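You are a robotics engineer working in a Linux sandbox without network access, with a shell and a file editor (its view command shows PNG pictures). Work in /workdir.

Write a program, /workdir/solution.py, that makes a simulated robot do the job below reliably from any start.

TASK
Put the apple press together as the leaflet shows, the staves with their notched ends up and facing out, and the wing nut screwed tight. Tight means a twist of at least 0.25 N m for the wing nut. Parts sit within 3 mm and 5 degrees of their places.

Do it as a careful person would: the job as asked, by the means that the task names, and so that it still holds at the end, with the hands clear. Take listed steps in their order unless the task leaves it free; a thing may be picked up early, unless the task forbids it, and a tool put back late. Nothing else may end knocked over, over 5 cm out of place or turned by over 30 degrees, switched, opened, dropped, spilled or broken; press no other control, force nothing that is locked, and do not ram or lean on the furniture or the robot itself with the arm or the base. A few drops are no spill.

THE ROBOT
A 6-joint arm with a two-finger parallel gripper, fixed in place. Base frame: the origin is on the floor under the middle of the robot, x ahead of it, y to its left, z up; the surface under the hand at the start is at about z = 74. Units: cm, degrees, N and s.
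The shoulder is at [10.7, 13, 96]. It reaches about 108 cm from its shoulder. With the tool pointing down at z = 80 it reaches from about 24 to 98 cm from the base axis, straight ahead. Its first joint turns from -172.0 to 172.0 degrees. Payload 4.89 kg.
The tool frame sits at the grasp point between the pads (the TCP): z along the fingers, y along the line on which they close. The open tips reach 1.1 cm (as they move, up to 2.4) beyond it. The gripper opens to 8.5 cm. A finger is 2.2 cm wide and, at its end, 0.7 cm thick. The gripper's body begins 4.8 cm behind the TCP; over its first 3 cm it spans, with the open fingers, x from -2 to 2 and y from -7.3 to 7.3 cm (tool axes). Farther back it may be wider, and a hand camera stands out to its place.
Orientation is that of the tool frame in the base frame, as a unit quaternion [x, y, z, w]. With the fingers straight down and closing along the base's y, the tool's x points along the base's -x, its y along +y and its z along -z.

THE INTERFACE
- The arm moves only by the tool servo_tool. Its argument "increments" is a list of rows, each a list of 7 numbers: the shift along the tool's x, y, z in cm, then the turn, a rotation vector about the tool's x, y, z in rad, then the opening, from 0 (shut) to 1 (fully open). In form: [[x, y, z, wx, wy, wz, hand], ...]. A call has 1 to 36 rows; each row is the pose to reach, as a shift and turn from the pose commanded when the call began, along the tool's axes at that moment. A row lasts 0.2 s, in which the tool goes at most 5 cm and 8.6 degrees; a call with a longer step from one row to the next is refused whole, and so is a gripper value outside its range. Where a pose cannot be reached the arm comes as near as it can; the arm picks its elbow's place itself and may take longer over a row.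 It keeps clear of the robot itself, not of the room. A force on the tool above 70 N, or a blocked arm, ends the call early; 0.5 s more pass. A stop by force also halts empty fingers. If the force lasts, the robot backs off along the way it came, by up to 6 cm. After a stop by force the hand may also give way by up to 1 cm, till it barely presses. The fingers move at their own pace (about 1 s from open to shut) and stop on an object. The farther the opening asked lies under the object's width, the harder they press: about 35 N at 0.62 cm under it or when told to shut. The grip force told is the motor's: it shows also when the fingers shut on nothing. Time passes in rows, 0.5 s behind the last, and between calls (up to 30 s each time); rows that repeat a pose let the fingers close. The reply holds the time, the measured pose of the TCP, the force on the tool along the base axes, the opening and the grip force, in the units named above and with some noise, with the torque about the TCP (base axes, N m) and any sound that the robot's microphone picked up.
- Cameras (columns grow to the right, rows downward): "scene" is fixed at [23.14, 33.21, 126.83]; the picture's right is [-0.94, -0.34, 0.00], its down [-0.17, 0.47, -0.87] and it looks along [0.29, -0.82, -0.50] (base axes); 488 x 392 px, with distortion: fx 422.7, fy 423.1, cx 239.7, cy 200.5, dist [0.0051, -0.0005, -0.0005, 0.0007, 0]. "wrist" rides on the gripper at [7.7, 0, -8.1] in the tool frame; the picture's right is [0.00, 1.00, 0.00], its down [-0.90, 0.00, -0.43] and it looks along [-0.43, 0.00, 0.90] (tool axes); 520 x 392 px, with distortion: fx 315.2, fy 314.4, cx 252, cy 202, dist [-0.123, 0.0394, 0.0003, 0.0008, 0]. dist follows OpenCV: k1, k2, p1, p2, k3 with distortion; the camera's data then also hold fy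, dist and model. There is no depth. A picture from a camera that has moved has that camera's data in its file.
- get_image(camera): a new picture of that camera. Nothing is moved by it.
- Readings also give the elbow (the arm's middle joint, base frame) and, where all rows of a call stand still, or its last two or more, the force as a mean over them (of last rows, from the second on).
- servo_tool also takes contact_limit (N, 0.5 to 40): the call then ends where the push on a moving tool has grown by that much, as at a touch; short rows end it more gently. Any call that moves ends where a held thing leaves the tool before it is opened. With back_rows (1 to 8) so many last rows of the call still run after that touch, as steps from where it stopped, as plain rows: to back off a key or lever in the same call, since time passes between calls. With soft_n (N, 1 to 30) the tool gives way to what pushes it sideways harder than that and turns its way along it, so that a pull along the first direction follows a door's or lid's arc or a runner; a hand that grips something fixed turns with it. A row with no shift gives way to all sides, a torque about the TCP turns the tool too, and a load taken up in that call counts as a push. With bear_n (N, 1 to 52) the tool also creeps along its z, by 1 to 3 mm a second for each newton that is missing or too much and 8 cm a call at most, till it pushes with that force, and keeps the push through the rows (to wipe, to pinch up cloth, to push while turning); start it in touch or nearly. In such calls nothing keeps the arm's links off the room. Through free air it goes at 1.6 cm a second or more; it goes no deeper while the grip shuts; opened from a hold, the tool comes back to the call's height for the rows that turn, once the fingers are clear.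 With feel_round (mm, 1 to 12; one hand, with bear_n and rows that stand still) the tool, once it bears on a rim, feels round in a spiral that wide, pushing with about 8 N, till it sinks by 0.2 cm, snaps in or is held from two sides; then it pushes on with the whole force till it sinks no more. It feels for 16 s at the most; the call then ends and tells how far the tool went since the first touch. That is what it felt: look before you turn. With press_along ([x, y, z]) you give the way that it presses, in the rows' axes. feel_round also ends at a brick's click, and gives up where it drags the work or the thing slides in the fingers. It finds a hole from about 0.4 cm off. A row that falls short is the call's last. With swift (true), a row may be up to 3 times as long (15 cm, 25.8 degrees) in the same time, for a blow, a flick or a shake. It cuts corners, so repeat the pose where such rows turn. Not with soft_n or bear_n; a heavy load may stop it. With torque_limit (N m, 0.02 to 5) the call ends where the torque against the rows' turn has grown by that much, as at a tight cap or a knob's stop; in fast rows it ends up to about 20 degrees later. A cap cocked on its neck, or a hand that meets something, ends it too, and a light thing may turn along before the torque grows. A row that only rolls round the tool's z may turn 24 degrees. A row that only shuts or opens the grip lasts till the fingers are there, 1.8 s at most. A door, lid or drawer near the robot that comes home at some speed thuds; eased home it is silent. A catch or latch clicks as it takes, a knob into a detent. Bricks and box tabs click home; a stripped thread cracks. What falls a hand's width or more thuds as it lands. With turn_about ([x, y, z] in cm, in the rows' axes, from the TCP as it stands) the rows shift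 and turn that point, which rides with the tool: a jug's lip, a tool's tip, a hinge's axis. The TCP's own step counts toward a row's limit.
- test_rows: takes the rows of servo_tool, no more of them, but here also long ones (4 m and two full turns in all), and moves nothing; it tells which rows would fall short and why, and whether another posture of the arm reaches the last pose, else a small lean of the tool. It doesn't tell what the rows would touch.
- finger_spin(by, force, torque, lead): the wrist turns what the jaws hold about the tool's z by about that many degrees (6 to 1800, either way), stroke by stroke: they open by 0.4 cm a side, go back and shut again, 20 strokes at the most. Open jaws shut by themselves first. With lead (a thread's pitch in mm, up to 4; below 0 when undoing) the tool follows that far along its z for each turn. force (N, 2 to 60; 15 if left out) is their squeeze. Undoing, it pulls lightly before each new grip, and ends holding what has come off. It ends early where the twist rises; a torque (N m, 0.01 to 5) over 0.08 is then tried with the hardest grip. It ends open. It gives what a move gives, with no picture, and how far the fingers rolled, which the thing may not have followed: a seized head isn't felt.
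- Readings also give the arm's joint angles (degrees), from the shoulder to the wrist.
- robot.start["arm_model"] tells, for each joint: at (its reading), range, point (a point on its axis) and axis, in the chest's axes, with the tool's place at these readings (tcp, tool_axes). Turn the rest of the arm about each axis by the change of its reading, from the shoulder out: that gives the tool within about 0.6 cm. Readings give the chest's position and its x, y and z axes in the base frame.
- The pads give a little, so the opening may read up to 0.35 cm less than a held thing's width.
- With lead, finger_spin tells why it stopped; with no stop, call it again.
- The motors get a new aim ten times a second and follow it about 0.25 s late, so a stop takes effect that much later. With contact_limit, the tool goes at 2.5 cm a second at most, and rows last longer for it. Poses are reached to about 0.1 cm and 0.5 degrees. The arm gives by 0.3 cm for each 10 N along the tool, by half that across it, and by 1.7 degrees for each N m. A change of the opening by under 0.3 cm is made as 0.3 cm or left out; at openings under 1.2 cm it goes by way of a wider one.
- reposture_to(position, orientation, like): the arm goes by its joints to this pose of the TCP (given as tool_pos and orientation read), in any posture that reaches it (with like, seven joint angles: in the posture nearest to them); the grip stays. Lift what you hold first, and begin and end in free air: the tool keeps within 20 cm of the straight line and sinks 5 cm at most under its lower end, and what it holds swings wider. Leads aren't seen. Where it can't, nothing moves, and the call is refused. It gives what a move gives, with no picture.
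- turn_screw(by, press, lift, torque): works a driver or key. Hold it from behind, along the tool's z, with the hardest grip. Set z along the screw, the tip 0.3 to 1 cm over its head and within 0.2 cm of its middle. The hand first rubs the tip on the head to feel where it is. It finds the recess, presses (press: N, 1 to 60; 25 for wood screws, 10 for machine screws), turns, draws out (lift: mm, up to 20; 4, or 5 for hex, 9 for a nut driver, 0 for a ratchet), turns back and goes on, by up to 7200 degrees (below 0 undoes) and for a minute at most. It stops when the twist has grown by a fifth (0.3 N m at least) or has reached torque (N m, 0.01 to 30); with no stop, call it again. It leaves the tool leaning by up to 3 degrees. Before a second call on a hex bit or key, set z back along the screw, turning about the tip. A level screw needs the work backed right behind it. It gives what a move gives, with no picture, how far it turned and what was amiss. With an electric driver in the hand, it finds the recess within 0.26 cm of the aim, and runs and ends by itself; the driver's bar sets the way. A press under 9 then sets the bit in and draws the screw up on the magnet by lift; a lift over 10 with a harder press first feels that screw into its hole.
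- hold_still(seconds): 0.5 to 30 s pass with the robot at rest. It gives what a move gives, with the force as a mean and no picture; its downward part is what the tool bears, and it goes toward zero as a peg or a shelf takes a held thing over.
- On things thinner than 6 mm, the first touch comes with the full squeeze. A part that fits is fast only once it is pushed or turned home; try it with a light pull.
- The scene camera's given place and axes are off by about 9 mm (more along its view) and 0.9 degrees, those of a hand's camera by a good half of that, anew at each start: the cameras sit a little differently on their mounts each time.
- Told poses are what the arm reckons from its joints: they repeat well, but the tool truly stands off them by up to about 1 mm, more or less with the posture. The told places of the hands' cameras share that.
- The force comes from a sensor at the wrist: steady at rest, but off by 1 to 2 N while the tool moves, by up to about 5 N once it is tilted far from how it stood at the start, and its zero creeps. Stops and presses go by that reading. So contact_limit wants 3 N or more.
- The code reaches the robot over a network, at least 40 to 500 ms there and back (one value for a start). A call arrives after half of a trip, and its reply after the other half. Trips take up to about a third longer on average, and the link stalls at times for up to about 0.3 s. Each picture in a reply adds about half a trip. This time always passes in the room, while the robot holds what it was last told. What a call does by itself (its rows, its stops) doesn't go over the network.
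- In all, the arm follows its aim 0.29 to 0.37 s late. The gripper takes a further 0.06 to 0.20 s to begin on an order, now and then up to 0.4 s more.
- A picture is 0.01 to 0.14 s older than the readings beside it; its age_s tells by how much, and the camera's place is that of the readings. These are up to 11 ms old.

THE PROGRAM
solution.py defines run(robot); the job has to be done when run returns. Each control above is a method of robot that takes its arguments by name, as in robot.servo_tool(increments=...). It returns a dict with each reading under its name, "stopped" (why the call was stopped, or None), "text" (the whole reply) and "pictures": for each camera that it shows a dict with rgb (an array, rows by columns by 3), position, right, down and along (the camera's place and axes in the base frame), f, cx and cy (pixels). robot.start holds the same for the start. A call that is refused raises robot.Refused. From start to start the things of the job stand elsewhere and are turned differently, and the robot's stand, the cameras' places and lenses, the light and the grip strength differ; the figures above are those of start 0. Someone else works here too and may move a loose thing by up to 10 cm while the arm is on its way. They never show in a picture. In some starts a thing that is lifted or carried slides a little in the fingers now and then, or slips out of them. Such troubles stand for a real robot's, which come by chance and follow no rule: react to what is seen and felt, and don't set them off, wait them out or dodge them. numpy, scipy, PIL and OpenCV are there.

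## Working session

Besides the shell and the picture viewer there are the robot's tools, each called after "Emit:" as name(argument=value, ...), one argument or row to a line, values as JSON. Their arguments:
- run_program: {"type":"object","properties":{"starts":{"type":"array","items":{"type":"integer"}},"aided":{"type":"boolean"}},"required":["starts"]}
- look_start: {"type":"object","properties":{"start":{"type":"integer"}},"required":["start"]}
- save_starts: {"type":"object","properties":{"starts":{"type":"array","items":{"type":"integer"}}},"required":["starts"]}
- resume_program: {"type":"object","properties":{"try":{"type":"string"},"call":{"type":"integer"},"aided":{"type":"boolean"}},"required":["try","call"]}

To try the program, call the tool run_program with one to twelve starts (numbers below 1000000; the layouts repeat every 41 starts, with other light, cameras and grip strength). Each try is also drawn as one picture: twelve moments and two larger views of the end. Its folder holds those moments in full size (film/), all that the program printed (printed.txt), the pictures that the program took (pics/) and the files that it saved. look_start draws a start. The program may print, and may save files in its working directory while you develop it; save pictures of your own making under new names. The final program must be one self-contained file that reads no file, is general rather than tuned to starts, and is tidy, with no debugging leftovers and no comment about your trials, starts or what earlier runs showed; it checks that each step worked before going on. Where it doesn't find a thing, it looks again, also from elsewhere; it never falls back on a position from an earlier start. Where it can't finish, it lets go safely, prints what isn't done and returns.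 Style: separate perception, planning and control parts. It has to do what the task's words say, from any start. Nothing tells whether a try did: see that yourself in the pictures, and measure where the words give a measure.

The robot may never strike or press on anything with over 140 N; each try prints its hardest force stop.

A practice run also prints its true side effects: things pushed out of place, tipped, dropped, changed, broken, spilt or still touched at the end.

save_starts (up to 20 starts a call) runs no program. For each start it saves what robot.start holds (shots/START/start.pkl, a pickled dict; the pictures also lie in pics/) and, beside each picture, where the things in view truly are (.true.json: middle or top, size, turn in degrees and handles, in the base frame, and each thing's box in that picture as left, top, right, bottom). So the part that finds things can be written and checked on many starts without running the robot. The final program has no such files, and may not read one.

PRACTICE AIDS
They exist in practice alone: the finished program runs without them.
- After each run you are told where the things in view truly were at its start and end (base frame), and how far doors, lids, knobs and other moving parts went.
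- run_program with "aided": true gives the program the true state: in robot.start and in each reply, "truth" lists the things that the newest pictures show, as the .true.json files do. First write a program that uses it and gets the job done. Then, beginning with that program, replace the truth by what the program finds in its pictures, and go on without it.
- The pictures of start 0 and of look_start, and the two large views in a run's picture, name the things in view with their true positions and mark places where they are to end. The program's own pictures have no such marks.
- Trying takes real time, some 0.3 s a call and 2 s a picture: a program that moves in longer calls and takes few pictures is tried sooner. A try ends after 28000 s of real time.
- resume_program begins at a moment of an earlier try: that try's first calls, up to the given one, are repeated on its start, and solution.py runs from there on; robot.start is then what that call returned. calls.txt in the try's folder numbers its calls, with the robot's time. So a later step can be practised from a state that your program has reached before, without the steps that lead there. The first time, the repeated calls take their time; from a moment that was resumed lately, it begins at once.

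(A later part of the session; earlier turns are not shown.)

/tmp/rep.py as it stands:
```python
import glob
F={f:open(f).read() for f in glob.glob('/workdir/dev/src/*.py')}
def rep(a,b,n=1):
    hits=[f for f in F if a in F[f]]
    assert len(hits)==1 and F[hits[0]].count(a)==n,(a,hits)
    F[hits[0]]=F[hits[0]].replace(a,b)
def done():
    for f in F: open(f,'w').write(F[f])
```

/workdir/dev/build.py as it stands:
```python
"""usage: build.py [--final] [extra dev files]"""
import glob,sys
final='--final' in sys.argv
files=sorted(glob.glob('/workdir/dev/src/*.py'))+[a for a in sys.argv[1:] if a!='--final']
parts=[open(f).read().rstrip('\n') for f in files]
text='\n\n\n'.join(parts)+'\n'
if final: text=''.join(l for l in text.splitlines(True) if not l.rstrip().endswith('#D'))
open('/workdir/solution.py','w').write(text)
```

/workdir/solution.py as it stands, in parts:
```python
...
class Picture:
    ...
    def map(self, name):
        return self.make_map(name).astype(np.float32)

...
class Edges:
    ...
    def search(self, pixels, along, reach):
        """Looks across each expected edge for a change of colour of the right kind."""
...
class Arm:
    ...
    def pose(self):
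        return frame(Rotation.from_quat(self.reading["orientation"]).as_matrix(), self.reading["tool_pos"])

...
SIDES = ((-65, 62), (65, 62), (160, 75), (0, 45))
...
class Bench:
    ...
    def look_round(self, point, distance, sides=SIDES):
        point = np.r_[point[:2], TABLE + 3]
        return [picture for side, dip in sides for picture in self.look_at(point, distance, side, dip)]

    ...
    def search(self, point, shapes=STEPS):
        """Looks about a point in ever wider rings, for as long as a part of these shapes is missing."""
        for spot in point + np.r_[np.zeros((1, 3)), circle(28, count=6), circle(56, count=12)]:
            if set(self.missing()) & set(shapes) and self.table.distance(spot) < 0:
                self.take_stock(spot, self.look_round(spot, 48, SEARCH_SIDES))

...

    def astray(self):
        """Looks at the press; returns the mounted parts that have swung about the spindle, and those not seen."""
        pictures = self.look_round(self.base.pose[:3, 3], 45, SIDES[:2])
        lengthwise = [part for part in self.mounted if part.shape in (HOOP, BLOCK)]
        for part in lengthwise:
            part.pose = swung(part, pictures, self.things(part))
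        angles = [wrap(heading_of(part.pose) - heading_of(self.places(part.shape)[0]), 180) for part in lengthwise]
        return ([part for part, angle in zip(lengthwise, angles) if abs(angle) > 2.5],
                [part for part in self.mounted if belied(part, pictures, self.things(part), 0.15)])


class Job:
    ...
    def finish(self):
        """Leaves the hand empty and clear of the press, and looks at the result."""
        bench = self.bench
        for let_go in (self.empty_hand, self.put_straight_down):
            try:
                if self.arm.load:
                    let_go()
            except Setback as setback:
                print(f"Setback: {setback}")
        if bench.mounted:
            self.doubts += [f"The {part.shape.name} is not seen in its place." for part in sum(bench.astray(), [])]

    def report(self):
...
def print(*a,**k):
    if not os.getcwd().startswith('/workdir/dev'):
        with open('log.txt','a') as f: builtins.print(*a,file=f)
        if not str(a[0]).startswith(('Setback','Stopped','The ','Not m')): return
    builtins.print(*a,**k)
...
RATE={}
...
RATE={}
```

Emit:
run_program(
  starts=[67,9001,16439,697030,492027,205017,46,50],
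  aided=true,
)

```text
start 67: the program ran to its end; ended at 851 s after 446 calls; force stops 0; side effects: none; picture: runs/080_start67/film.png
truly, at the start (base frame, cm): press base middle [65.3, -40.0, 84.0], turned -90.0 degrees; oak stave middle [61.8, -7.4, 79.5], turned 66.0 degrees; oak stave middle [53.5, -20.9, 79.5], turned -143.0 degrees; oak stave middle [56.7, -0.8, 79.5], turned 55.0 degrees; oak stave middle [49.8, -43.0, 79.5], turned -112.0 degrees; oak stave middle [46.3, -20.1, 79.5], turned 40.0 degrees; oak stave middle [78.2, 3.2, 79.5], turned 0.0 degrees; oak stave middle [81.7, -32.8, 79.5], turned -169.0 degrees; oak stave middle [83.2, -7.5, 79.5], turned -15.0 degrees; steel strainer middle [70.7, -57.9, 75.2], turned -175.0 degrees; iron hoop middle [52.5, -68.6, 74.9], turned 133.0 degrees; beech follower middle [90.0, -67.0, 78.6], turned 61.0 degrees; pressing block middle [60.0, -19.2, 75.2], turned -102.0 degrees; brass collar middle [47.3, -28.4, 74.6], turned 51.0 degrees; wing nut middle [50.0, -3.1, 75.2], turned -64.0 degrees; stave holder middle [71.0, -13.0, 75.3], turned -90.0 degrees
truly, at the end (base frame, cm): press base middle [65.3, -40.0, 84.0], turned -90.0 degrees; oak stave middle [60.4, -40.0, 82.5], turned -90.0 degrees; oak stave middle [72.6, -40.0, 82.5], turned 90.0 degrees; oak stave middle [70.8, -44.3, 82.5], turned 45.0 degrees; oak stave middle [66.5, -33.9, 82.5], turned -180.0 degrees; oak stave middle [66.5, -46.1, 82.5], turned 0.0 degrees; oak stave middle [62.2, -35.7, 82.5], turned -135.0 degrees; oak stave middle [70.8, -35.7, 82.5], turned 135.0 degrees; oak stave middle [62.2, -44.3, 82.5], turned -45.0 degrees; iron hoop middle [66.4, -40.0, 86.5], turned -90.0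 degrees; beech follower middle [66.5, -40.0, 84.0], turned -47.0 degrees; pressing block middle [66.5, -40.0, 89.8], turned 90.0 degrees; brass collar middle [66.5, -39.9, 91.6], turned -34.0 degrees; wing nut middle [66.5, -40.0, 93.9], turned -175.0 degrees
The press is put together; its wing nut is tight at 0.47 N m.

start 9001: the program ran to its end; ended at 771 s after 446 calls; force stops 0; side effects: none; picture: runs/080_start9001/film.png
truly, at the start (base frame, cm): press base middle [62.2, 39.0, 84.0], turned -43.0 degrees; oak stave middle [26.4, 50.6, 79.5], turned 110.0 degrees; oak stave middle [72.8, 52.1, 79.5], turned -170.0 degrees; oak stave middle [56.8, 71.0, 79.5], turned 106.0 degrees; oak stave middle [60.8, 64.2, 79.5], turned -139.0 degrees; oak stave middle [25.9, 61.0, 79.5], turned 84.0 degrees; oak stave middle [67.3, 60.1, 79.5], turned 152.0 degrees; oak stave middle [52.2, 74.9, 79.5], turned -149.0 degrees; oak stave middle [28.1, 55.7, 79.5], turned 131.0 degrees; steel strainer middle [86.2, 34.7, 75.2], turned 26.0 degrees; iron hoop middle [83.1, 5.4, 74.9], turned -34.0 degrees; beech follower middle [67.8, 19.1, 78.6], turned -46.0 degrees; pressing block middle [37.0, 54.1, 75.2], turned 69.0 degrees; brass collar middle [38.8, 79.0, 74.6], turned 52.0 degrees; wing nut middle [44.8, 46.5, 75.2], turned 172.0 degrees
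truly, at the end (base frame, cm): press base middle [62.2, 39.1, 84.0], turned -43.0 degrees; oak stave middle [67.4, 35.8, 82.5], turned 47.0 degrees; oak stave middle [67.0, 44.4, 82.5], turned 138.0 degrees; oak stave middle [58.8, 35.4, 82.5], turned -43.0 degrees; oak stave middle [62.7, 46.0, 82.5], turned -177.0 degrees; oak stave middle [56.9, 39.7, 82.5], turned -88.0 degrees; oak stave middle [58.5, 44.0, 82.5], turned -133.0 degrees; oak stave middle [69.0, 40.1, 82.5], turned 93.0 degrees; oak stave middle [63.2, 33.8, 82.5], turned 2.0 degrees; iron hoop middle [63.0, 39.9, 86.5], turned -42.0 degrees; beech follower middle [63.0, 39.9, 84.0], turned 67.0 degrees; pressing block middle [62.9, 39.9, 89.8], turned 137.0 degrees; brass collar middle [63.0, 39.9, 91.6], turned -118.0 degrees; wing nut middle [62.9, 39.9, 93.9], turned -107.0 degrees
The press is put together; its wing nut is tight at 0.49 N m.

start 16439: the program ran to its end; ended at 1036 s after 557 calls; force stops 0; side effects: none; picture: runs/080_start16439/film.png
truly, at the start (base frame, cm): press base middle [25.1, -73.6, 84.0], turned 134.0 degrees; oak stave middle [28.1, -56.2, 79.5], turned 106.0 degrees; oak stave middle [38.7, -23.2, 79.5], turned 2.0 degrees; oak stave middle [29.2, -41.9, 79.5], turned 97.0 degrees; oak stave middle [31.0, -36.1, 79.5], turned -175.0 degrees; oak stave middle [62.8, -34.9, 79.5], turned 12.0 degrees; oak stave middle [17.3, -59.1, 79.5], turned 119.0 degrees; oak stave middle [28.9, -49.3, 79.5], turned -117.0 degrees; oak stave middle [47.7, -59.6, 79.5], turned -117.0 degrees; steel strainer middle [8.2, -83.4, 75.2], turned 172.0 degrees; iron hoop middle [-3.1, -67.2, 74.9], turned 56.0 degrees; beech follower middle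 [-9.7, -94.7, 78.6], turned 163.0 degrees; pressing block middle [12.3, -52.2, 75.2], turned 36.0 degrees; brass collar middle [38.5, -38.4, 74.6], turned -6.0 degrees; wing nut middle [37.4, -63.2, 75.2], turned 124.0 degrees; stave holder middle [44.5, -48.8, 75.3], turned -135.0 degrees
truly, at the end (base frame, cm): press base middle [25.1, -73.6, 84.0], turned 134.0 degrees; oak stave middle [20.1, -70.0, 82.5], turned -136.0 degrees; oak stave middle [24.4, -68.3, 82.5], turned 179.0 degrees; oak stave middle [28.6, -70.1, 82.5], turned 134.0 degrees; oak stave middle [18.2, -74.3, 82.5], turned -91.0 degrees; oak stave middle [24.2, -80.4, 82.5], turned -1.0 degrees; oak stave middle [28.5, -78.7, 82.5], turned 45.0 degrees; oak stave middle [30.4, -74.5, 82.5], turned 89.0 degrees; oak stave middle [19.9, -78.6, 82.5], turned -46.0 degrees; iron hoop middle [24.2, -74.4, 86.5], turned 134.0 degrees; beech follower middle [24.2, -74.4, 84.0], turned -64.0 degrees; pressing block middle [24.3, -74.4, 89.8], turned 134.0 degrees; brass collar middle [24.2, -74.4, 91.6], turned 132.0 degrees; wing nut middle [24.3, -74.4, 93.9], turned 139.0 degrees; leaflet middle [46.1, -84.7, 87.3], turned -137.0 degrees
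Setback: the stave slipped out of the fingers
Setback: the stave slipped out of the fingers
The press is put together; its wing nut is tight at 0.48 N m.

start 697030: the program ran to its end; ended at 1259 s after 678 calls; force stops 0; side effects: none; picture: runs/080_start697030/film.png
truly, at the start (base frame, cm): press base middle [68.1, -8.7, 84.0], turned 44.0 degrees; oak stave middle [47.5, 39.7, 79.5], turned -162.0 degrees; oak stave middle [61.5, 49.4, 79.5], turned 24.0 degrees; oak stave middle [39.5, 35.6, 79.5], turned 170.0 degrees; oak stave middle [74.0, 21.7, 79.5], turned 65.0 degrees; oak stave middle [60.7, 42.1, 79.5], turned -68.0 degrees; oak stave middle [52.2, 36.9, 79.5], turned 49.0 degrees; oak stave middle [48.8, 8.4, 79.5], turned -105.0 degrees; oak stave middle [42.8, 26.6, 79.5], turned -24.0 degrees; steel strainer middle [86.1, 4.9, 75.2], turned -34.0 degrees; iron hoop middle [91.1, -28.8, 74.9], turned -52.0 degrees; beech follower middle [96.9, -9.4, 78.6], turned 96.0 degrees; pressing block middle [44.5, 19.1, 75.2], turned 39.0 degrees; brass collar middle [57.5, 9.3, 74.6], turned -70.0 degrees; wing nut middle [53.2, -0.2, 75.2], turned -40.0 degrees; stave holder middle [59.2, 27.8, 75.3], turned -44.0 degrees
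truly, at the end (base frame, cm): press base middle [68.1, -8.7, 84.0], turned 44.0 degrees; oak stave middle [63.0, -3.5, 82.5], turned -136.0 degrees; oak stave middle [73.4, -8.0, 82.5], turned 89.0 degrees; oak stave middle [67.2, -14.0, 82.5], turned -1.0 degrees; oak stave middle [71.6, -3.6, 82.5], turned 134.0 degrees; oak stave middle [61.2, -7.8, 82.5], turned -91.0 degrees; oak stave middle [71.5, -12.2, 82.5], turned 44.0 degrees; oak stave middle [63.0, -12.1, 82.5], turned -46.0 degrees; oak stave middle [67.4, -1.8, 82.5], turned 180.0 degrees; iron hoop middle [67.3, -7.9, 86.5], turned -136.0 degrees; beech follower middle [67.2, -7.9, 84.0], turned 129.0 degrees; pressing block middle [67.3, -7.9, 89.8], turned 45.0 degrees; brass collar middle [67.3, -7.8, 91.6], turned -152.0 degrees; wing nut middle [67.3, -7.9, 93.9], turned -151.0 degrees
Setback: the stave slipped out of the fingers
Setback: the stave is not in the fingers as it was taken
Setback: the stave slipped out of the fingers
Setback: the stave slipped out of the fingers
The press is put together; its wing nut is tight at 0.43 N m.

start 492027: the program ran to its end; ended at 887 s after 477 calls; force stops 0; side effects: none; picture: runs/080_start492027/film.png
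truly, at the start (base frame, cm): press base middle [63.2, -13.8, 84.0], turned -87.0 degrees; oak stave middle [87.5, 5.4, 79.5], turned -36.0 degrees; oak stave middle [62.3, 14.4, 79.5], turned -2.0 degrees; oak stave middle [85.6, 22.2, 79.5], turned -2.0 degrees; oak stave middle [90.1, 29.4, 79.5], turned 169.0 degrees; oak stave middle [69.9, 26.5, 79.5], turned 3.0 degrees; oak stave middle [93.3, 10.9, 79.5], turned 21.0 degrees; oak stave middle [64.3, 21.2, 79.5], turned 98.0 degrees; oak stave middle [79.5, -6.7, 79.5], turned -63.0 degrees; steel strainer middle [84.4, -29.6, 75.2], turned -92.0 degrees; iron hoop middle [58.7, -50.2, 74.9], turned -114.0 degrees; beech follower middle [85.3, -47.9, 78.6], turned -21.0 degrees; pressing block middle [56.3, 7.5, 75.2], turned -154.0 degrees; brass collar middle [59.4, 28.1, 74.6], turned -179.0 degrees; wing nut middle [67.0, 3.0, 75.2], turned 85.0 degrees
truly, at the end (base frame, cm): press base middle [63.2, -13.8, 84.0], turned -87.0 degrees; oak stave middle [70.4, -13.3, 82.5], turned 93.0 degrees; oak stave middle [58.3, -14.1, 82.5], turned -87.0 degrees; oak stave middle [64.7, -19.8, 82.5], turned 3.0 degrees; oak stave middle [59.7, -9.7, 82.5], turned -131.0 degrees; oak stave middle [60.3, -18.2, 82.5], turned -42.0 degrees; oak stave middle [68.9, -17.7, 82.5], turned 49.0 degrees; oak stave middle [68.4, -9.2, 82.5], turned 139.0 degrees; oak stave middle [63.9, -7.7, 82.5], turned -176.0 degrees; steel strainer middle [64.4, -13.7, 78.2], turned -117.0 degrees; iron hoop middle [64.3, -13.6, 86.5], turned 93.0 degrees; beech follower middle [64.4, -13.8, 84.0], turned 49.0 degrees; pressing block middle [64.4, -13.7, 89.8], turned 93.0 degrees; brass collar middle [64.4, -13.7, 91.6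], turned 100.0 degrees; wing nut middle [64.3, -13.7, 93.9], turned -153.0 degrees
Setback: the stave slipped out of the fingers
The press is put together; its wing nut is tight at 0.44 N m.

start 205017: the program ran to its end; ended at 1064 s after 619 calls; force stops 0; side effects: none; picture: runs/080_start205017/film.png
truly, at the start (base frame, cm): press base middle [60.0, -28.6, 84.0], turned -97.0 degrees; oak stave middle [79.4, 2.6, 79.5], turned 64.0 degrees; oak stave middle [47.1, 4.2, 79.5], turned 27.0 degrees; oak stave middle [58.9, 13.1, 79.5], turned -148.0 degrees; oak stave middle [74.5, -6.8, 79.5], turned 69.0 degrees; oak stave middle [70.3, 14.5, 79.5], turned 20.0 degrees; oak stave middle [76.1, -19.1, 79.5], turned -19.0 degrees; oak stave middle [53.9, 3.0, 79.5], turned 30.0 degrees; oak stave middle [43.7, -19.3, 79.5], turned 164.0 degrees; steel strainer middle [67.0, -51.1, 75.2], turned -75.0 degrees; iron hoop middle [47.3, -54.4, 74.9], turned 27.0 degrees; beech follower middle [69.3, -68.8, 78.6], turned -158.0 degrees; pressing block middle [41.9, -27.0, 75.2], turned 171.0 degrees; brass collar middle [52.3, -7.3, 74.6], turned 117.0 degrees; wing nut middle [82.0, -5.2, 75.2], turned 179.0 degrees; stave holder middle [66.0, -3.0, 75.3], turned -90.0 degrees
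truly, at the end (base frame, cm): press base middle [60.0, -28.6, 84.0], turned -97.0 degrees; oak stave middle [57.4, -23.9, 82.5], turned -142.0 degrees; oak stave middle [61.9, -22.7, 82.5], turned 173.0 degrees; oak stave middle [56.3, -32.4, 82.5], turned -52.0 degrees; oak stave middle [60.3, -34.7, 82.5], turned -8.0 degrees; oak stave middle [67.1, -29.5, 82.5], turned 82.0 degrees; oak stave middle [55.1, -27.9, 82.5], turned -98.0 degrees; oak stave middle [65.9, -25.0, 82.5], turned 128.0 degrees; oak stave middle [64.8, -33.5, 82.5], turned 38.0 degrees; steel strainer middle [61.1, -28.8, 78.2], turned 7.0 degrees; iron hoop middle [61.1, -28.8, 86.5], turned 83.0 degrees; beech follower middle [61.1, -28.8, 84.0], turned 0.0 degrees; pressing block middle [61.1, -28.7, 89.8], turned -97.0 degrees; brass collar middle [61.2, -28.7, 91.6], turned 23.0 degrees; wing nut middle [61.1, -28.7, 93.9], turned -172.0 degrees
Setback: the wing nut slipped out of the fingers
Setback: the wing nut slipped out of the fingers
Setback: the wing nut slipped out of the fingers
The stave is not seen in its place.

start 46: the program ran to its end; ended at 1202 s after 561 calls; force stops 0; side effects: none; picture: runs/080_start46/film.png
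truly, at the start (base frame, cm): press base middle [45.6, -58.5, 84.0], turned -138.0 degrees; oak stave middle [81.0, -58.6, 79.5], turned 58.0 degrees; oak stave middle [82.2, -44.5, 79.5], turned 160.0 degrees; oak stave middle [80.3, -31.8, 79.5], turned -28.0 degrees; oak stave middle [59.2, -41.8, 79.5], turned 121.0 degrees; oak stave middle [59.6, -65.2, 79.5], turned 142.0 degrees; oak stave middle [63.9, -62.6, 79.5], turned 174.0 degrees; oak stave middle [76.5, -53.6, 79.5], turned 103.0 degrees; oak stave middle [43.6, -37.9, 79.5], turned 101.0 degrees; steel strainer middle [38.3, -80.6, 75.2], turned 113.0 degrees; iron hoop middle [24.3, -68.9, 74.9], turned -129.0 degrees; beech follower middle [28.7, -99.3, 78.6], turned 119.0 degrees; pressing block middle [82.4, -24.5, 75.2], turned 113.0 degrees; brass collar middle [37.3, -43.0, 74.6], turned 8.0 degrees; wing nut middle [64.2, -34.1, 75.2], turned -32.0 degrees
truly, at the end (base frame, cm): press base middle [45.6, -58.5, 84.0], turned -138.0 degrees; oak stave middle [41.8, -63.4, 82.5], turned -48.0 degrees; oak stave middle [40.3, -59.0, 82.5], turned -93.0 degrees; oak stave middle [42.3, -54.8, 82.5], turned -138.0 degrees; oak stave middle [52.4, -59.7, 82.5], turned 87.0 degrees; oak stave middle [50.4, -63.9, 82.5], turned 42.0 degrees; oak stave middle [46.7, -53.3, 82.5], turned 177.0 degrees; oak stave middle [50.9, -55.3, 82.5], turned 132.0 degrees; oak stave middle [46.0, -65.4, 82.5], turned -3.0 degrees; iron hoop middle [46.3, -59.4, 86.5], turned -138.0 degrees; beech follower middle [46.4, -59.3, 84.0], turned 150.0 degrees; pressing block middle [46.4, -59.3, 89.8], turned -138.0 degrees; brass collar middle [46.4, -59.4, 91.6], turned 110.0 degrees; wing nut middle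 [46.4, -59.3, 93.9], turned 165.0 degrees
Setback: the stave slipped out of the fingers
The press is put together; its wing nut is tight at 0.50 N m.

start 50: the program ran to its end; ended at 1253 s after 578 calls; force stops 0; side effects: none; picture: runs/080_start50/film.png
truly, at the start (base frame, cm): press base middle [63.8, 21.6, 84.0], turned -43.0 degrees; oak stave middle [79.5, 43.9, 79.5], turned 120.0 degrees; oak stave middle [80.5, 35.6, 79.5], turned -163.0 degrees; oak stave middle [58.5, 55.4, 79.5], turned 46.0 degrees; oak stave middle [68.6, 39.3, 79.5], turned -64.0 degrees; oak stave middle [46.8, 40.4, 79.5], turned 13.0 degrees; oak stave middle [36.3, 31.6, 79.5], turned 4.0 degrees; oak stave middle [41.3, 23.6, 79.5], turned 171.0 degrees; oak stave middle [51.6, 62.2, 79.5], turned -64.0 degrees; steel strainer middle [85.1, 16.6, 75.2], turned -32.0 degrees; iron hoop middle [78.5, 0.2, 74.9], turned 127.0 degrees; beech follower middle [104.1, 6.8, 78.6], turned -123.0 degrees; pressing block middle [49.2, 33.5, 75.2], turned -146.0 degrees; brass collar middle [33.3, 52.4, 74.6], turned 164.0 degrees; wing nut middle [40.7, 65.4, 75.2], turned 75.0 degrees; stave holder middle [52.3, 48.1, 75.3], turned -45.0 degrees
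truly, at the end (base frame, cm): press base middle [63.8, 21.6, 84.0], turned -43.0 degrees; oak stave middle [64.3, 28.6, 82.5], turned -177.0 degrees; oak stave middle [60.1, 26.6, 82.5], turned -132.0 degrees; oak stave middle [60.4, 18.0, 82.5], turned -43.0 degrees; oak stave middle [64.8, 16.4, 82.5], turned 3.0 degrees; oak stave middle [69.0, 18.4, 82.5], turned 47.0 degrees; oak stave middle [68.7, 27.0, 82.5], turned 138.0 degrees; oak stave middle [58.5, 22.2, 82.5], turned -88.0 degrees; oak stave middle [70.6, 22.7, 82.5], turned 93.0 degrees; steel strainer middle [64.6, 22.5, 78.2], turned -27.0 degrees; iron hoop middle [64.6, 22.5, 86.5], turned 138.0 degrees; beech follower middle [64.5, 22.6, 84.0], turned -3.0 degrees; pressing block middle [64.5, 22.5, 89.8], turned 137.0 degrees; brass collar middle [64.5, 22.6, 91.6], turned 117.0 degrees; wing nut middle [64.6, 22.5, 93.9], turned 27.0 degrees
Setback: the stave slipped out of the fingers
Setback: the block slipped out of the fingers
Setback: the wing nut slipped out of the fingers
The press is put together; its wing nut is tight at 0.54 N m.
```

```bash
cd /workdir; python3 dev/rep2.py 080 | cut -c1-260; cat runs/059_start205017/printed.txt; tail -30 runs/080_start205017/log.txt | cut -c1-200
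```

```text
== 080_start46 [102@232] the stave OUT {stave 1.28 z74.7 d1.0,0,0} {stave 1.25 z74.7 d1.0,0,0} 0.07 <stave 1.3/32> <stave H5.1/12> <stave H10.7/22> {stave 1.27 z74.7 d1.0,0,0} {stave 1.25 z74.7 d1.0,0,0} 0.07 <stave H5.0/45> <wing n H3.8/38>
 The press is put together; its wing nut is tight at 0.50 N m.
== 080_start50 [87@210] the stave OUT {stave 1.22 z74.7 d1.0,0,0} {stave 1.23 z74.7 d1.0,0,0} 0.13 <stave 0.5/40> <stave H6.3/35> [363@785] the block OUT {block 1.29 z75.2 d0,0,1.0} 0.10 <block 0.6/0> <wing n H3.0/45> [431@934] the wing nut OUT {wing 1.18 z75.
 The press is put together; its wing nut is tight at 0.54 N m.
== 080_start67
 NOTE eased [[-46.48  90.19   0.46 134.55  87.14  -3.09]] <wing n H4.7/30>
 The press is put together; its wing nut is tight at 0.47 N m.
== 080_start9001 <wing n H3.5/38>
 The press is put together; its wing nut is tight at 0.49 N m.
== 080_start16439 [58@131] the stave OUT {stave 1.12 z75.7 d-1.0,-0.2,0.2 FREE} {stave 1.13 z75.7 d-1.0,-0.2,0.2 FREE} 0.18 <stave 0.5/40> <stave H6.4/35> [275@532] the stave OUT {stave 1.11 z74.7 d-1.0,0,0} {stave 1.11 z74.7 d-1.0,0,0} 0.15 <stave H9.3/45> <s
 The press is put together; its wing nut is tight at 0.48 N m.
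== 080_start205017 seat1:1.59 seat2:1.60 seat3:1.82 seat4:1.56 seat5:1.82 seat6:0.02 <wing n H3.1/45> [395@661] the wing nut OUT {wing 1.23 z75.2 d0,1.0,0} 0.14 <wing n H3.0/45> [395@714] the wing nut OUT {wing 1.27 z75.7 d0,0,1.0} {wing 1.28 z75.7 d0,0,1.0} 0
 The stave is not seen in its place.
== 080_start492027 seat1:-0.05 [234@435] the stave OUT {stave 1.16 z79.5 d0,0,1.0} 0.02 <stave 1.7/24> <wing n H5.2/38>
 The press is put together; its wing nut is tight at 0.44 N m.
== 080_start697030 [61@129] the stave OUT {stave 1.22 z74.7 d-1.0,0,0} {stave 1.20 z74.7 d-1.0,0,0} 0.07 <stave 0.5/40>
 [61@211] the stave is not in the fingers as it was taken [61@220] the stave OUT {stave 1.20 z74.7 d-1.0,0,0} {stave 1.20 z74.7 d-1.0,0,0} 0.13 <stave 0.5/40> <stave H5.7/35> [286@572] the stave OUT {stave 1.27 z74.7 d1.0,0,0} {stave 1.25 z74.7 d1.0,0,0} 0.09 
 The press is put together; its wing nut is tight at 0.43 N m.
Setback: the strainer slipped out of the fingers
Setback: the wing nut slipped out of the fingers
The press is put together; its wing nut is tight at 0.47 N m.
   turn 610 [-0.17 -0.12 -0.1 ] [-0.29, -0.11, 0.06] t 966.2  [-2.5, 3.1, 3.6] 5.56 
   turn 791 [-0.1  -0.06 -0.11] [-0.1, -0.07, 0.07] t 975.8  [-4.8, 0.9, 4.1] 5.56 
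   turn 971 [-0.11 -0.11 -0.08] [-0.29, -0.15, 0.07] t 985.3  [-5.7, 1.9, 4.6] 5.56 
   turn 1151 [-0.12 -0.08 -0.11] [-0.19, -0.22, 0.07] t 994.8  [-4.2, 0.1, 2.3] 5.56 
   turn 1331 [-0.01 -0.03 -0.1 ] [-0.05, -0.14, 0.05] t 1004.7  [-3.4, -0.9, 2.3] 5.56 
   turn 1511 [-0.07 -0.06 -0.1 ] [-0.07, -0.03, 0.08] t 1013.8  [-0.2, 0.4, 2.5] 5.56 
   turn 1691 [-0.11 -0.1  -0.08] [-0.06, -0.12, 0.06] t 1022.3  [-4.0, -0.6, 3.8] 5.56 
   turn 1871 [-0.17 -0.11 -0.09] [-0.08, -0.13, 0.06] t 1031.7  [-3.5, -0.7, 2.8] 5.56 
   turn 2052 [-0.1  -0.1  -0.09] [-0.19, -0.16, 0.06] t 1041.5  [-1.3, 1.4, 3.7] 5.56 
   turn 2174 [-0.01 -0.1  -0.13] [0.02, -0.04, -0.28] t 1050.6 stopped in row 9: the torque grew by the amount asked; the commanded pose is now the measured one [-0.1, 0.9, -0.3] 5.56 
   twist [-0.02, -0.16, 0.36]
   twist [-0.11, -0.04, 0.5]
   tight after 2173.5395528428894
  swung hoop 0.78 -0.0  0.66 168.5
  swung block 0.66 0.1  0.66 180.0
    support strainer 0.00 of 0
    support stave 0.09 of 59
    support stave 0.32 of 126
    support stave 0.43 of 75
    support stave 0.43 of 85
    support stave 0.52 of 66
    support stave 0.44 of 130
    support stave 0.53 of 117
    support stave 0.52 of 44
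    support hoop 0.84 of 379
    support follower 0.97 of 46
    support block 0.68 of 149
    support collar 0.48 of 92
    support wing nut 0.89 of 110
The stave is not seen in its place.
```

View /workdir/runs/080_start205017/film.png

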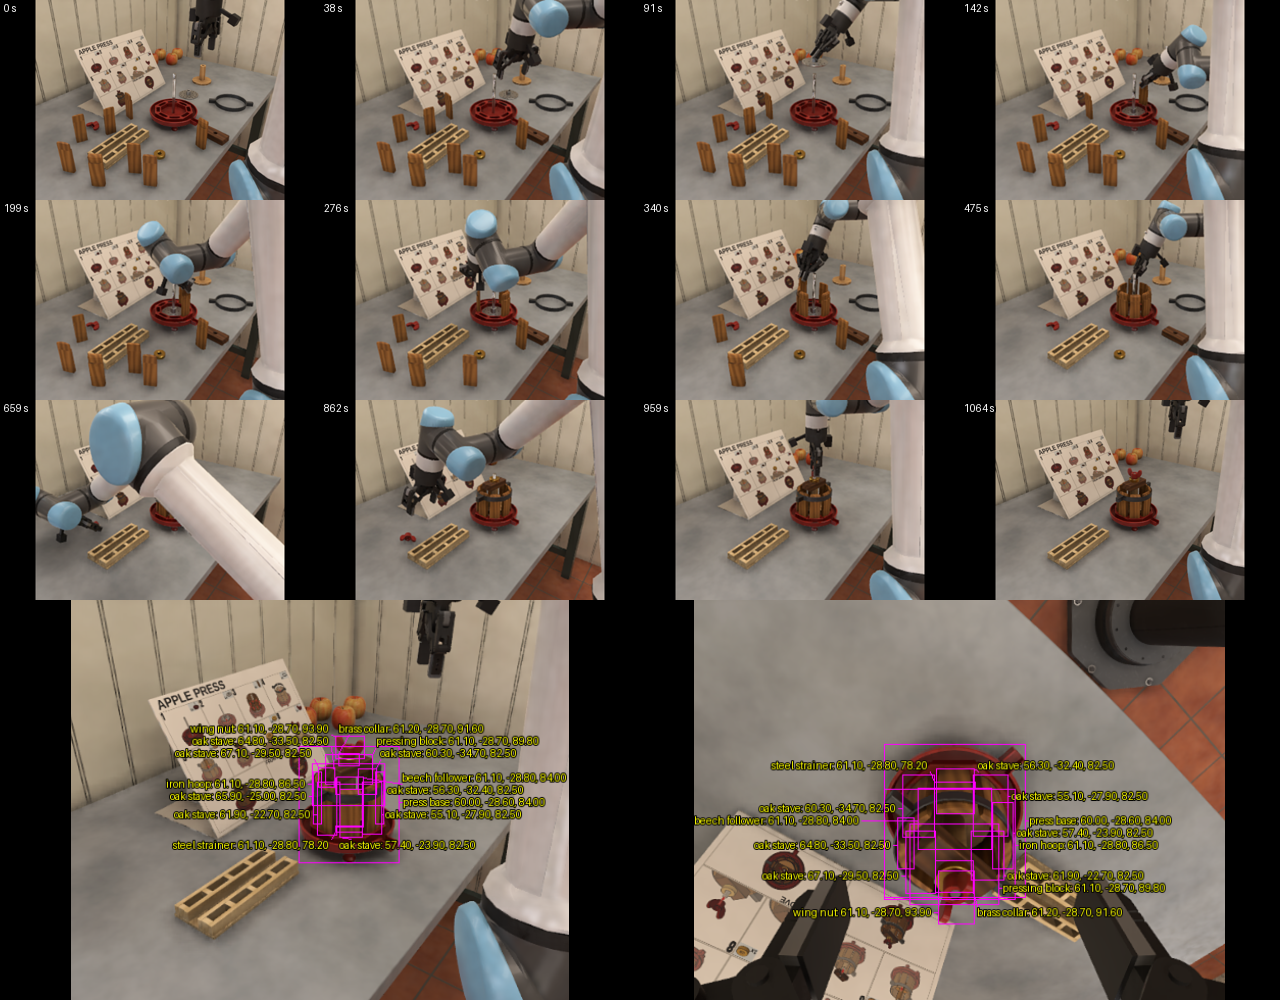

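```bash
cd /workdir; python3 dev/rep2.py 080 | grep -A3 -E "start205017|start50 " | cut -c1-900; grep -n -E "wing nut|shut|Setback|at \[" runs/080_start205017/log.txt | tail -32 | cut -c1-200
```

```text
== 080_start50 [87@210] the stave OUT {stave 1.22 z74.7 d1.0,0,0} {stave 1.23 z74.7 d1.0,0,0} 0.13 <stave 0.5/40> <stave H6.3/35> [363@785] the block OUT {block 1.29 z75.2 d0,0,1.0} 0.10 <block 0.6/0> <wing n H3.0/45> [431@934] the wing nut OUT {wing 1.18 z75.2 d-0.3,-1.0,0 FREE} {wing 1.14 z75.2 d-0.3,-1.0,0 FREE} 0.05 <wing n H3.0/44> <wing n 0.0/0>
 The press is put together; its wing nut is tight at 0.54 N m.
== 080_start67
 NOTE eased [[-46.48  90.19   0.46 134.55  87.14  -3.09]] <wing n H4.7/30>
--
== 080_start205017 seat1:1.59 seat2:1.60 seat3:1.82 seat4:1.56 seat5:1.82 seat6:0.02 <wing n H3.1/45> [395@661] the wing nut OUT {wing 1.23 z75.2 d0,1.0,0} 0.14 <wing n H3.0/45> [395@714] the wing nut OUT {wing 1.27 z75.7 d0,0,1.0} {wing 1.28 z75.7 d0,0,1.0} 0.09 <wing n 0.0/0> [395@798] the wing nut OUT {wing 1.16 z75.2 d0.3,-1.0,0 FREE} {wing 1.16 z75.2 d0.3,-1.0,0 FREE} 0.05 <wing n H4.2/37> <wing n 0.0/0>
 The stave is not seen in its place.
== 080_start492027 seat1:-0.05 [234@435] the stave OUT {stave 1.16 z79.5 d0,0,1.0} 0.02 <stave 1.7/24> <wing n H5.2/38>
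 The press is put together; its wing nut is tight at 0.44 N m.
211:   shut t 626.5  [-0.7, 0.1, 0.2] 3.81 
221:wing nut [82.06 -5.24 75.16] cost 3.1 False lean 45
224:   shut t 661.5  [1.8, -0.3, -0.1] 5.56 
225:Setback: the wing nut slipped out of the fingers
226:   at [81.87 -0.23 82.29] t 671.1 stopped in row 10: the held thing left the tool; the commanded pose is now the measured one [0.5, -0.8, -0.7] 5.08 
227:  hunt wing nut 1.23 [87.22  3.04 75.16] down [0. 1. 0.]  0.94 0.95 0.12
228:  found wing nut off 0.14
229:wing nut [87.22  3.04 75.16] cost 3.0 False lean 45
232:   shut t 714.4  [1.2, 0.1, 0.2] 5.56 
233:Setback: the wing nut slipped out of the fingers
234:   at [87.31  3.65 82.57] t 718.3 stopped in row 5: the held thing left the tool; the commanded pose is now the measured one [1.0, 0.0, -0.2] 5.05 
235:  hunt wing nut 1.27 [87.   -0.14 75.69] down [-0. -0.  1.]  0.96 0.90 0.17
236:  hunt wing nut 1.28 [86.98 -0.12 75.69] down [ 0. -0.  1.]  0.96 0.92 0.17
237:    support wing nut 0.97 of 274
238:  found wing nut off 0.09
239:wing nut [86.98 -0.12 75.69] cost 0.0 True lean 0
255:    support wing nut 0.96 of 111
257:    support wing nut 0.97 of 134
259:   shut t 798.5  [-0.4, 0.2, -0.2] 5.56 
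260:Setback: the wing nut slipped out of the fingers
261:   at [86.79 -0.58 97.01] t 802.6 stopped in row 6: the held thing left the tool; the commanded pose is now the measured one [-0.3, 0.2, -1.2] 5.08 
262:  hunt wing nut 1.16 [77.74  1.17 75.15] down [ 0.29 -0.96 -0.  ] free 0.98 0.91 0.10
263:  hunt wing nut 1.16 [77.73  1.17 75.22] down [ 0.29 -0.96  0.02] free 0.97 0.93 0.18
264:    support wing nut 0.99 of 281
265:  found wing nut off 0.05
266:wing nut [77.73  1.17 75.22] cost 4.2 False lean 37
267:    support wing nut 0.99 of 112
269:    support wing nut 0.95 of 133
271:   shut t 876.3  [-0.5, -1.0, -0.4] 5.56 
274:wing nut [82.    0.   75.69] cost 0.0 True lean 0
292:   shut t 927.9  [0.5, 0.6, 0.4] 5.56 
329:    support wing nut 0.89 of 110
```

```bash
cd /workdir; grep -n -B1 -A12 "def belied" dev/src/*.py | cut -c1-170; grep -n -A25 "def support" dev/src/*.py | cut -c1-170; for d in runs/07[79]_* runs/080_*; do tail -16 $d/log.txt | grep "support stave" | awk '{printf "%s/%s ", $3,$5}'; echo; done
```

```text
dev/src/d_find.py-74-
dev/src/d_find.py:75:def belied(thing, pictures, others, least):
dev/src/d_find.py-76-    """Whether the pictures should show the thing well, but have less than a share of its edges in place."""
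dev/src/d_find.py-77-    good, total = np.sum([Edges(picture, thing, 3, others).agreement(2) for picture in pictures] + [(0, 0)], axis=0)
dev/src/d_find.py-78-    log("    support %s %.2f of %d" % (thing.shape.name, good / max(total, 1), total))  #D
dev/src/d_find.py-79-    return total > 50 and good < least * total
dev/src/d_find.py-80-
dev/src/d_find.py-81-
dev/src/d_find.py-82-def in_view(thing, pictures):
dev/src/d_find.py-83-    return [picture for picture in pictures if picture.within(picture.project(thing.middle), -40)]
dev/src/d_find.py-84-
dev/src/d_find.py-85-
dev/src/d_find.py-86-def spun(pose, shape, degrees):
dev/src/d_find.py-87-    """The pose turned about the upright through the shape's middle."""
0.80/61 0.28/122 0.35/85 0.37/63 0.50/71 0.37/134 0.36/79 0.25/92 
0.64/37 0.48/92 0.44/101 0.56/60 0.55/65 0.40/121 0.50/82 0.42/86 
0.45/58 0.57/72 0.49/121 0.45/120 0.93/68 0.34/104 0.33/83 0.28/79 
0.58/110 0.69/125 0.54/119 0.55/122 0.65/114 0.45/130 0.63/100 0.65/130 
0.49/115 0.73/58 0.46/82 0.56/71 0.37/100 0.89/62 0.65/104 0.36/83 
0.30/115 0.46/53 0.49/88 0.33/79 0.48/100 0.31/84 0.42/64 0.41/56 
0.40/66 0.45/101 0.56/56 0.34/80 0.42/87 0.53/91 0.46/94 0.67/39 
0.57/110 0.37/82 0.60/71 0.69/60 0.68/102 0.37/95 0.81/61 0.31/86 
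0.62/68 0.45/91 0.39/115 0.46/64 0.49/78 0.54/130 0.89/61 0.46/89 
0.41/55 0.26/116 0.37/90 0.29/84 0.34/87 0.45/64 0.45/103 0.38/57 
0.09/59 0.32/126 0.43/75 0.43/85 0.52/66 0.44/130 0.53/117 0.52/44 
0.48/105 0.61/70 0.35/66 0.46/69 0.51/124 0.92/67 0.31/84 0.57/120 
0.55/68 0.39/118 0.24/67 0.37/78 0.56/117 0.34/84 0.30/127 0.43/54 
0.68/51 0.46/128 0.38/72 0.26/60 0.42/127 0.47/84 0.53/68 0.42/88 
0.88/61 0.40/91 0.40/86 0.38/115 0.45/70 0.53/61 0.49/130 0.49/78 
0.51/104 0.91/60 0.46/93 0.23/79 0.44/119 0.43/64 0.67/72 0.41/81 
0.45/70 0.31/125 0.36/55 0.36/73 0.59/68 0.36/118 0.22/75 0.45/115 
```

```bash
cd /workdir/dev; python3 - <<'E'
exec(open('/tmp/rep.py').read())
rep("    def astray(self):","    def astray(self, sides=SIDES[:2]):")
rep("pictures = self.look_round(self.base.pose[:3, 3], 45, SIDES[:2])","pictures = self.look_round(self.base.pose[:3, 3], 45, sides)")
rep("""        if bench.mounted:
            self.doubts += [f"The {part.shape.name} is not seen in its place." for part in sum(bench.astray(), [])]
""","""        if bench.mounted and any(bench.astray()):
            self.doubts += [f"The {part.shape.name} is not seen in its place." for part in sum(bench.astray(SIDES), [])]
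""")
done()
E
cp -r src src_v10; python3 build.py --final; cp ../solution.py final_5.py; cd ..; python3 - <<'E'
import ast,re
s=open('solution.py').read(); ast.parse(s)
L=s.split('\n'); print(len(L), max(map(len,L)))
for k,l in enumerate(L):
    if re.search(r'#D|\blog\(|\bkeep\(|\bsay\(|overlay|sabotage|RATE|truth|open\(|pickle',l): print(k,l)
E
python3 -m pyflakes solution.py 2>&1 | head; grep -n "#" solution.py | grep -v "# ====" | cut -c1-170
python3 -c "
for n in (1111,2222,3333,5555,6666,7777,8888,12345,23456,34567,45678,56789,67890,78901,89012,90123): print(n,n%41,end='; ')"
```

```text
2458 120
467     logarithm, found = np.log(image + 0.1), 0
489         tint = np.log(pixels / pixels[:, 1:2])
python3.13: No module named pyflakes
19:# Geometry
246:# Shapes of the things and of the hand
248:# Each part's origin is the middle of its underside.  A stave's notch faces its +x.
437:# Perception: pictures, colours and the fitting of shapes to edges
440:# Hue is (G - B) / (R - B) and saturation (R - B) / R, with the table taken as grey.
441:# Each colour: the ranges of hue and of saturation that belong to it.
590:LONG_EDGE = 8  # the errors along one straight edge go together, so it is worth only so many points
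681:# How far a pose may be off in a fit: along three axes, and about them in radians.
724:# Perception: finding things on the table
1094:# Planning: the arm's joints, room to move, grasps and routes
1101:# For some swings of the first joint, the least lift of the second that keeps the arm off the robot's mast.
1106:SKIM = 1.5  # how far a part is lifted before it is moved sideways
1436:    path = path[np.isfinite(joints_for(path[:3])[:, 0]).argmax():]  # it may begin just beyond the reach reckoned with
1751:# Control: moving the arm and working the gripper
1876:# The job
1885:# The offsets at which a part is tried in its place; each LOOK begins with a new picture.
1889:# From where to look at a point: degrees round from the robot's side, and degrees below level.
2195:        if part.shape is NUT:  # squeezed hard by its sloping wings, a nut that slips may shoot off like a pip
2455:        except Exception as error:  # whatever ends the work, the hand is still to be emptied and drawn back
1111 4; 2222 8; 3333 12; 5555 20; 6666 24; 7777 28; 8888 32; 12345 4; 23456 4; 34567 4; 45678 4; 56789 4; 67890 35; 78901 17; 89012 1; 90123 5; 
```

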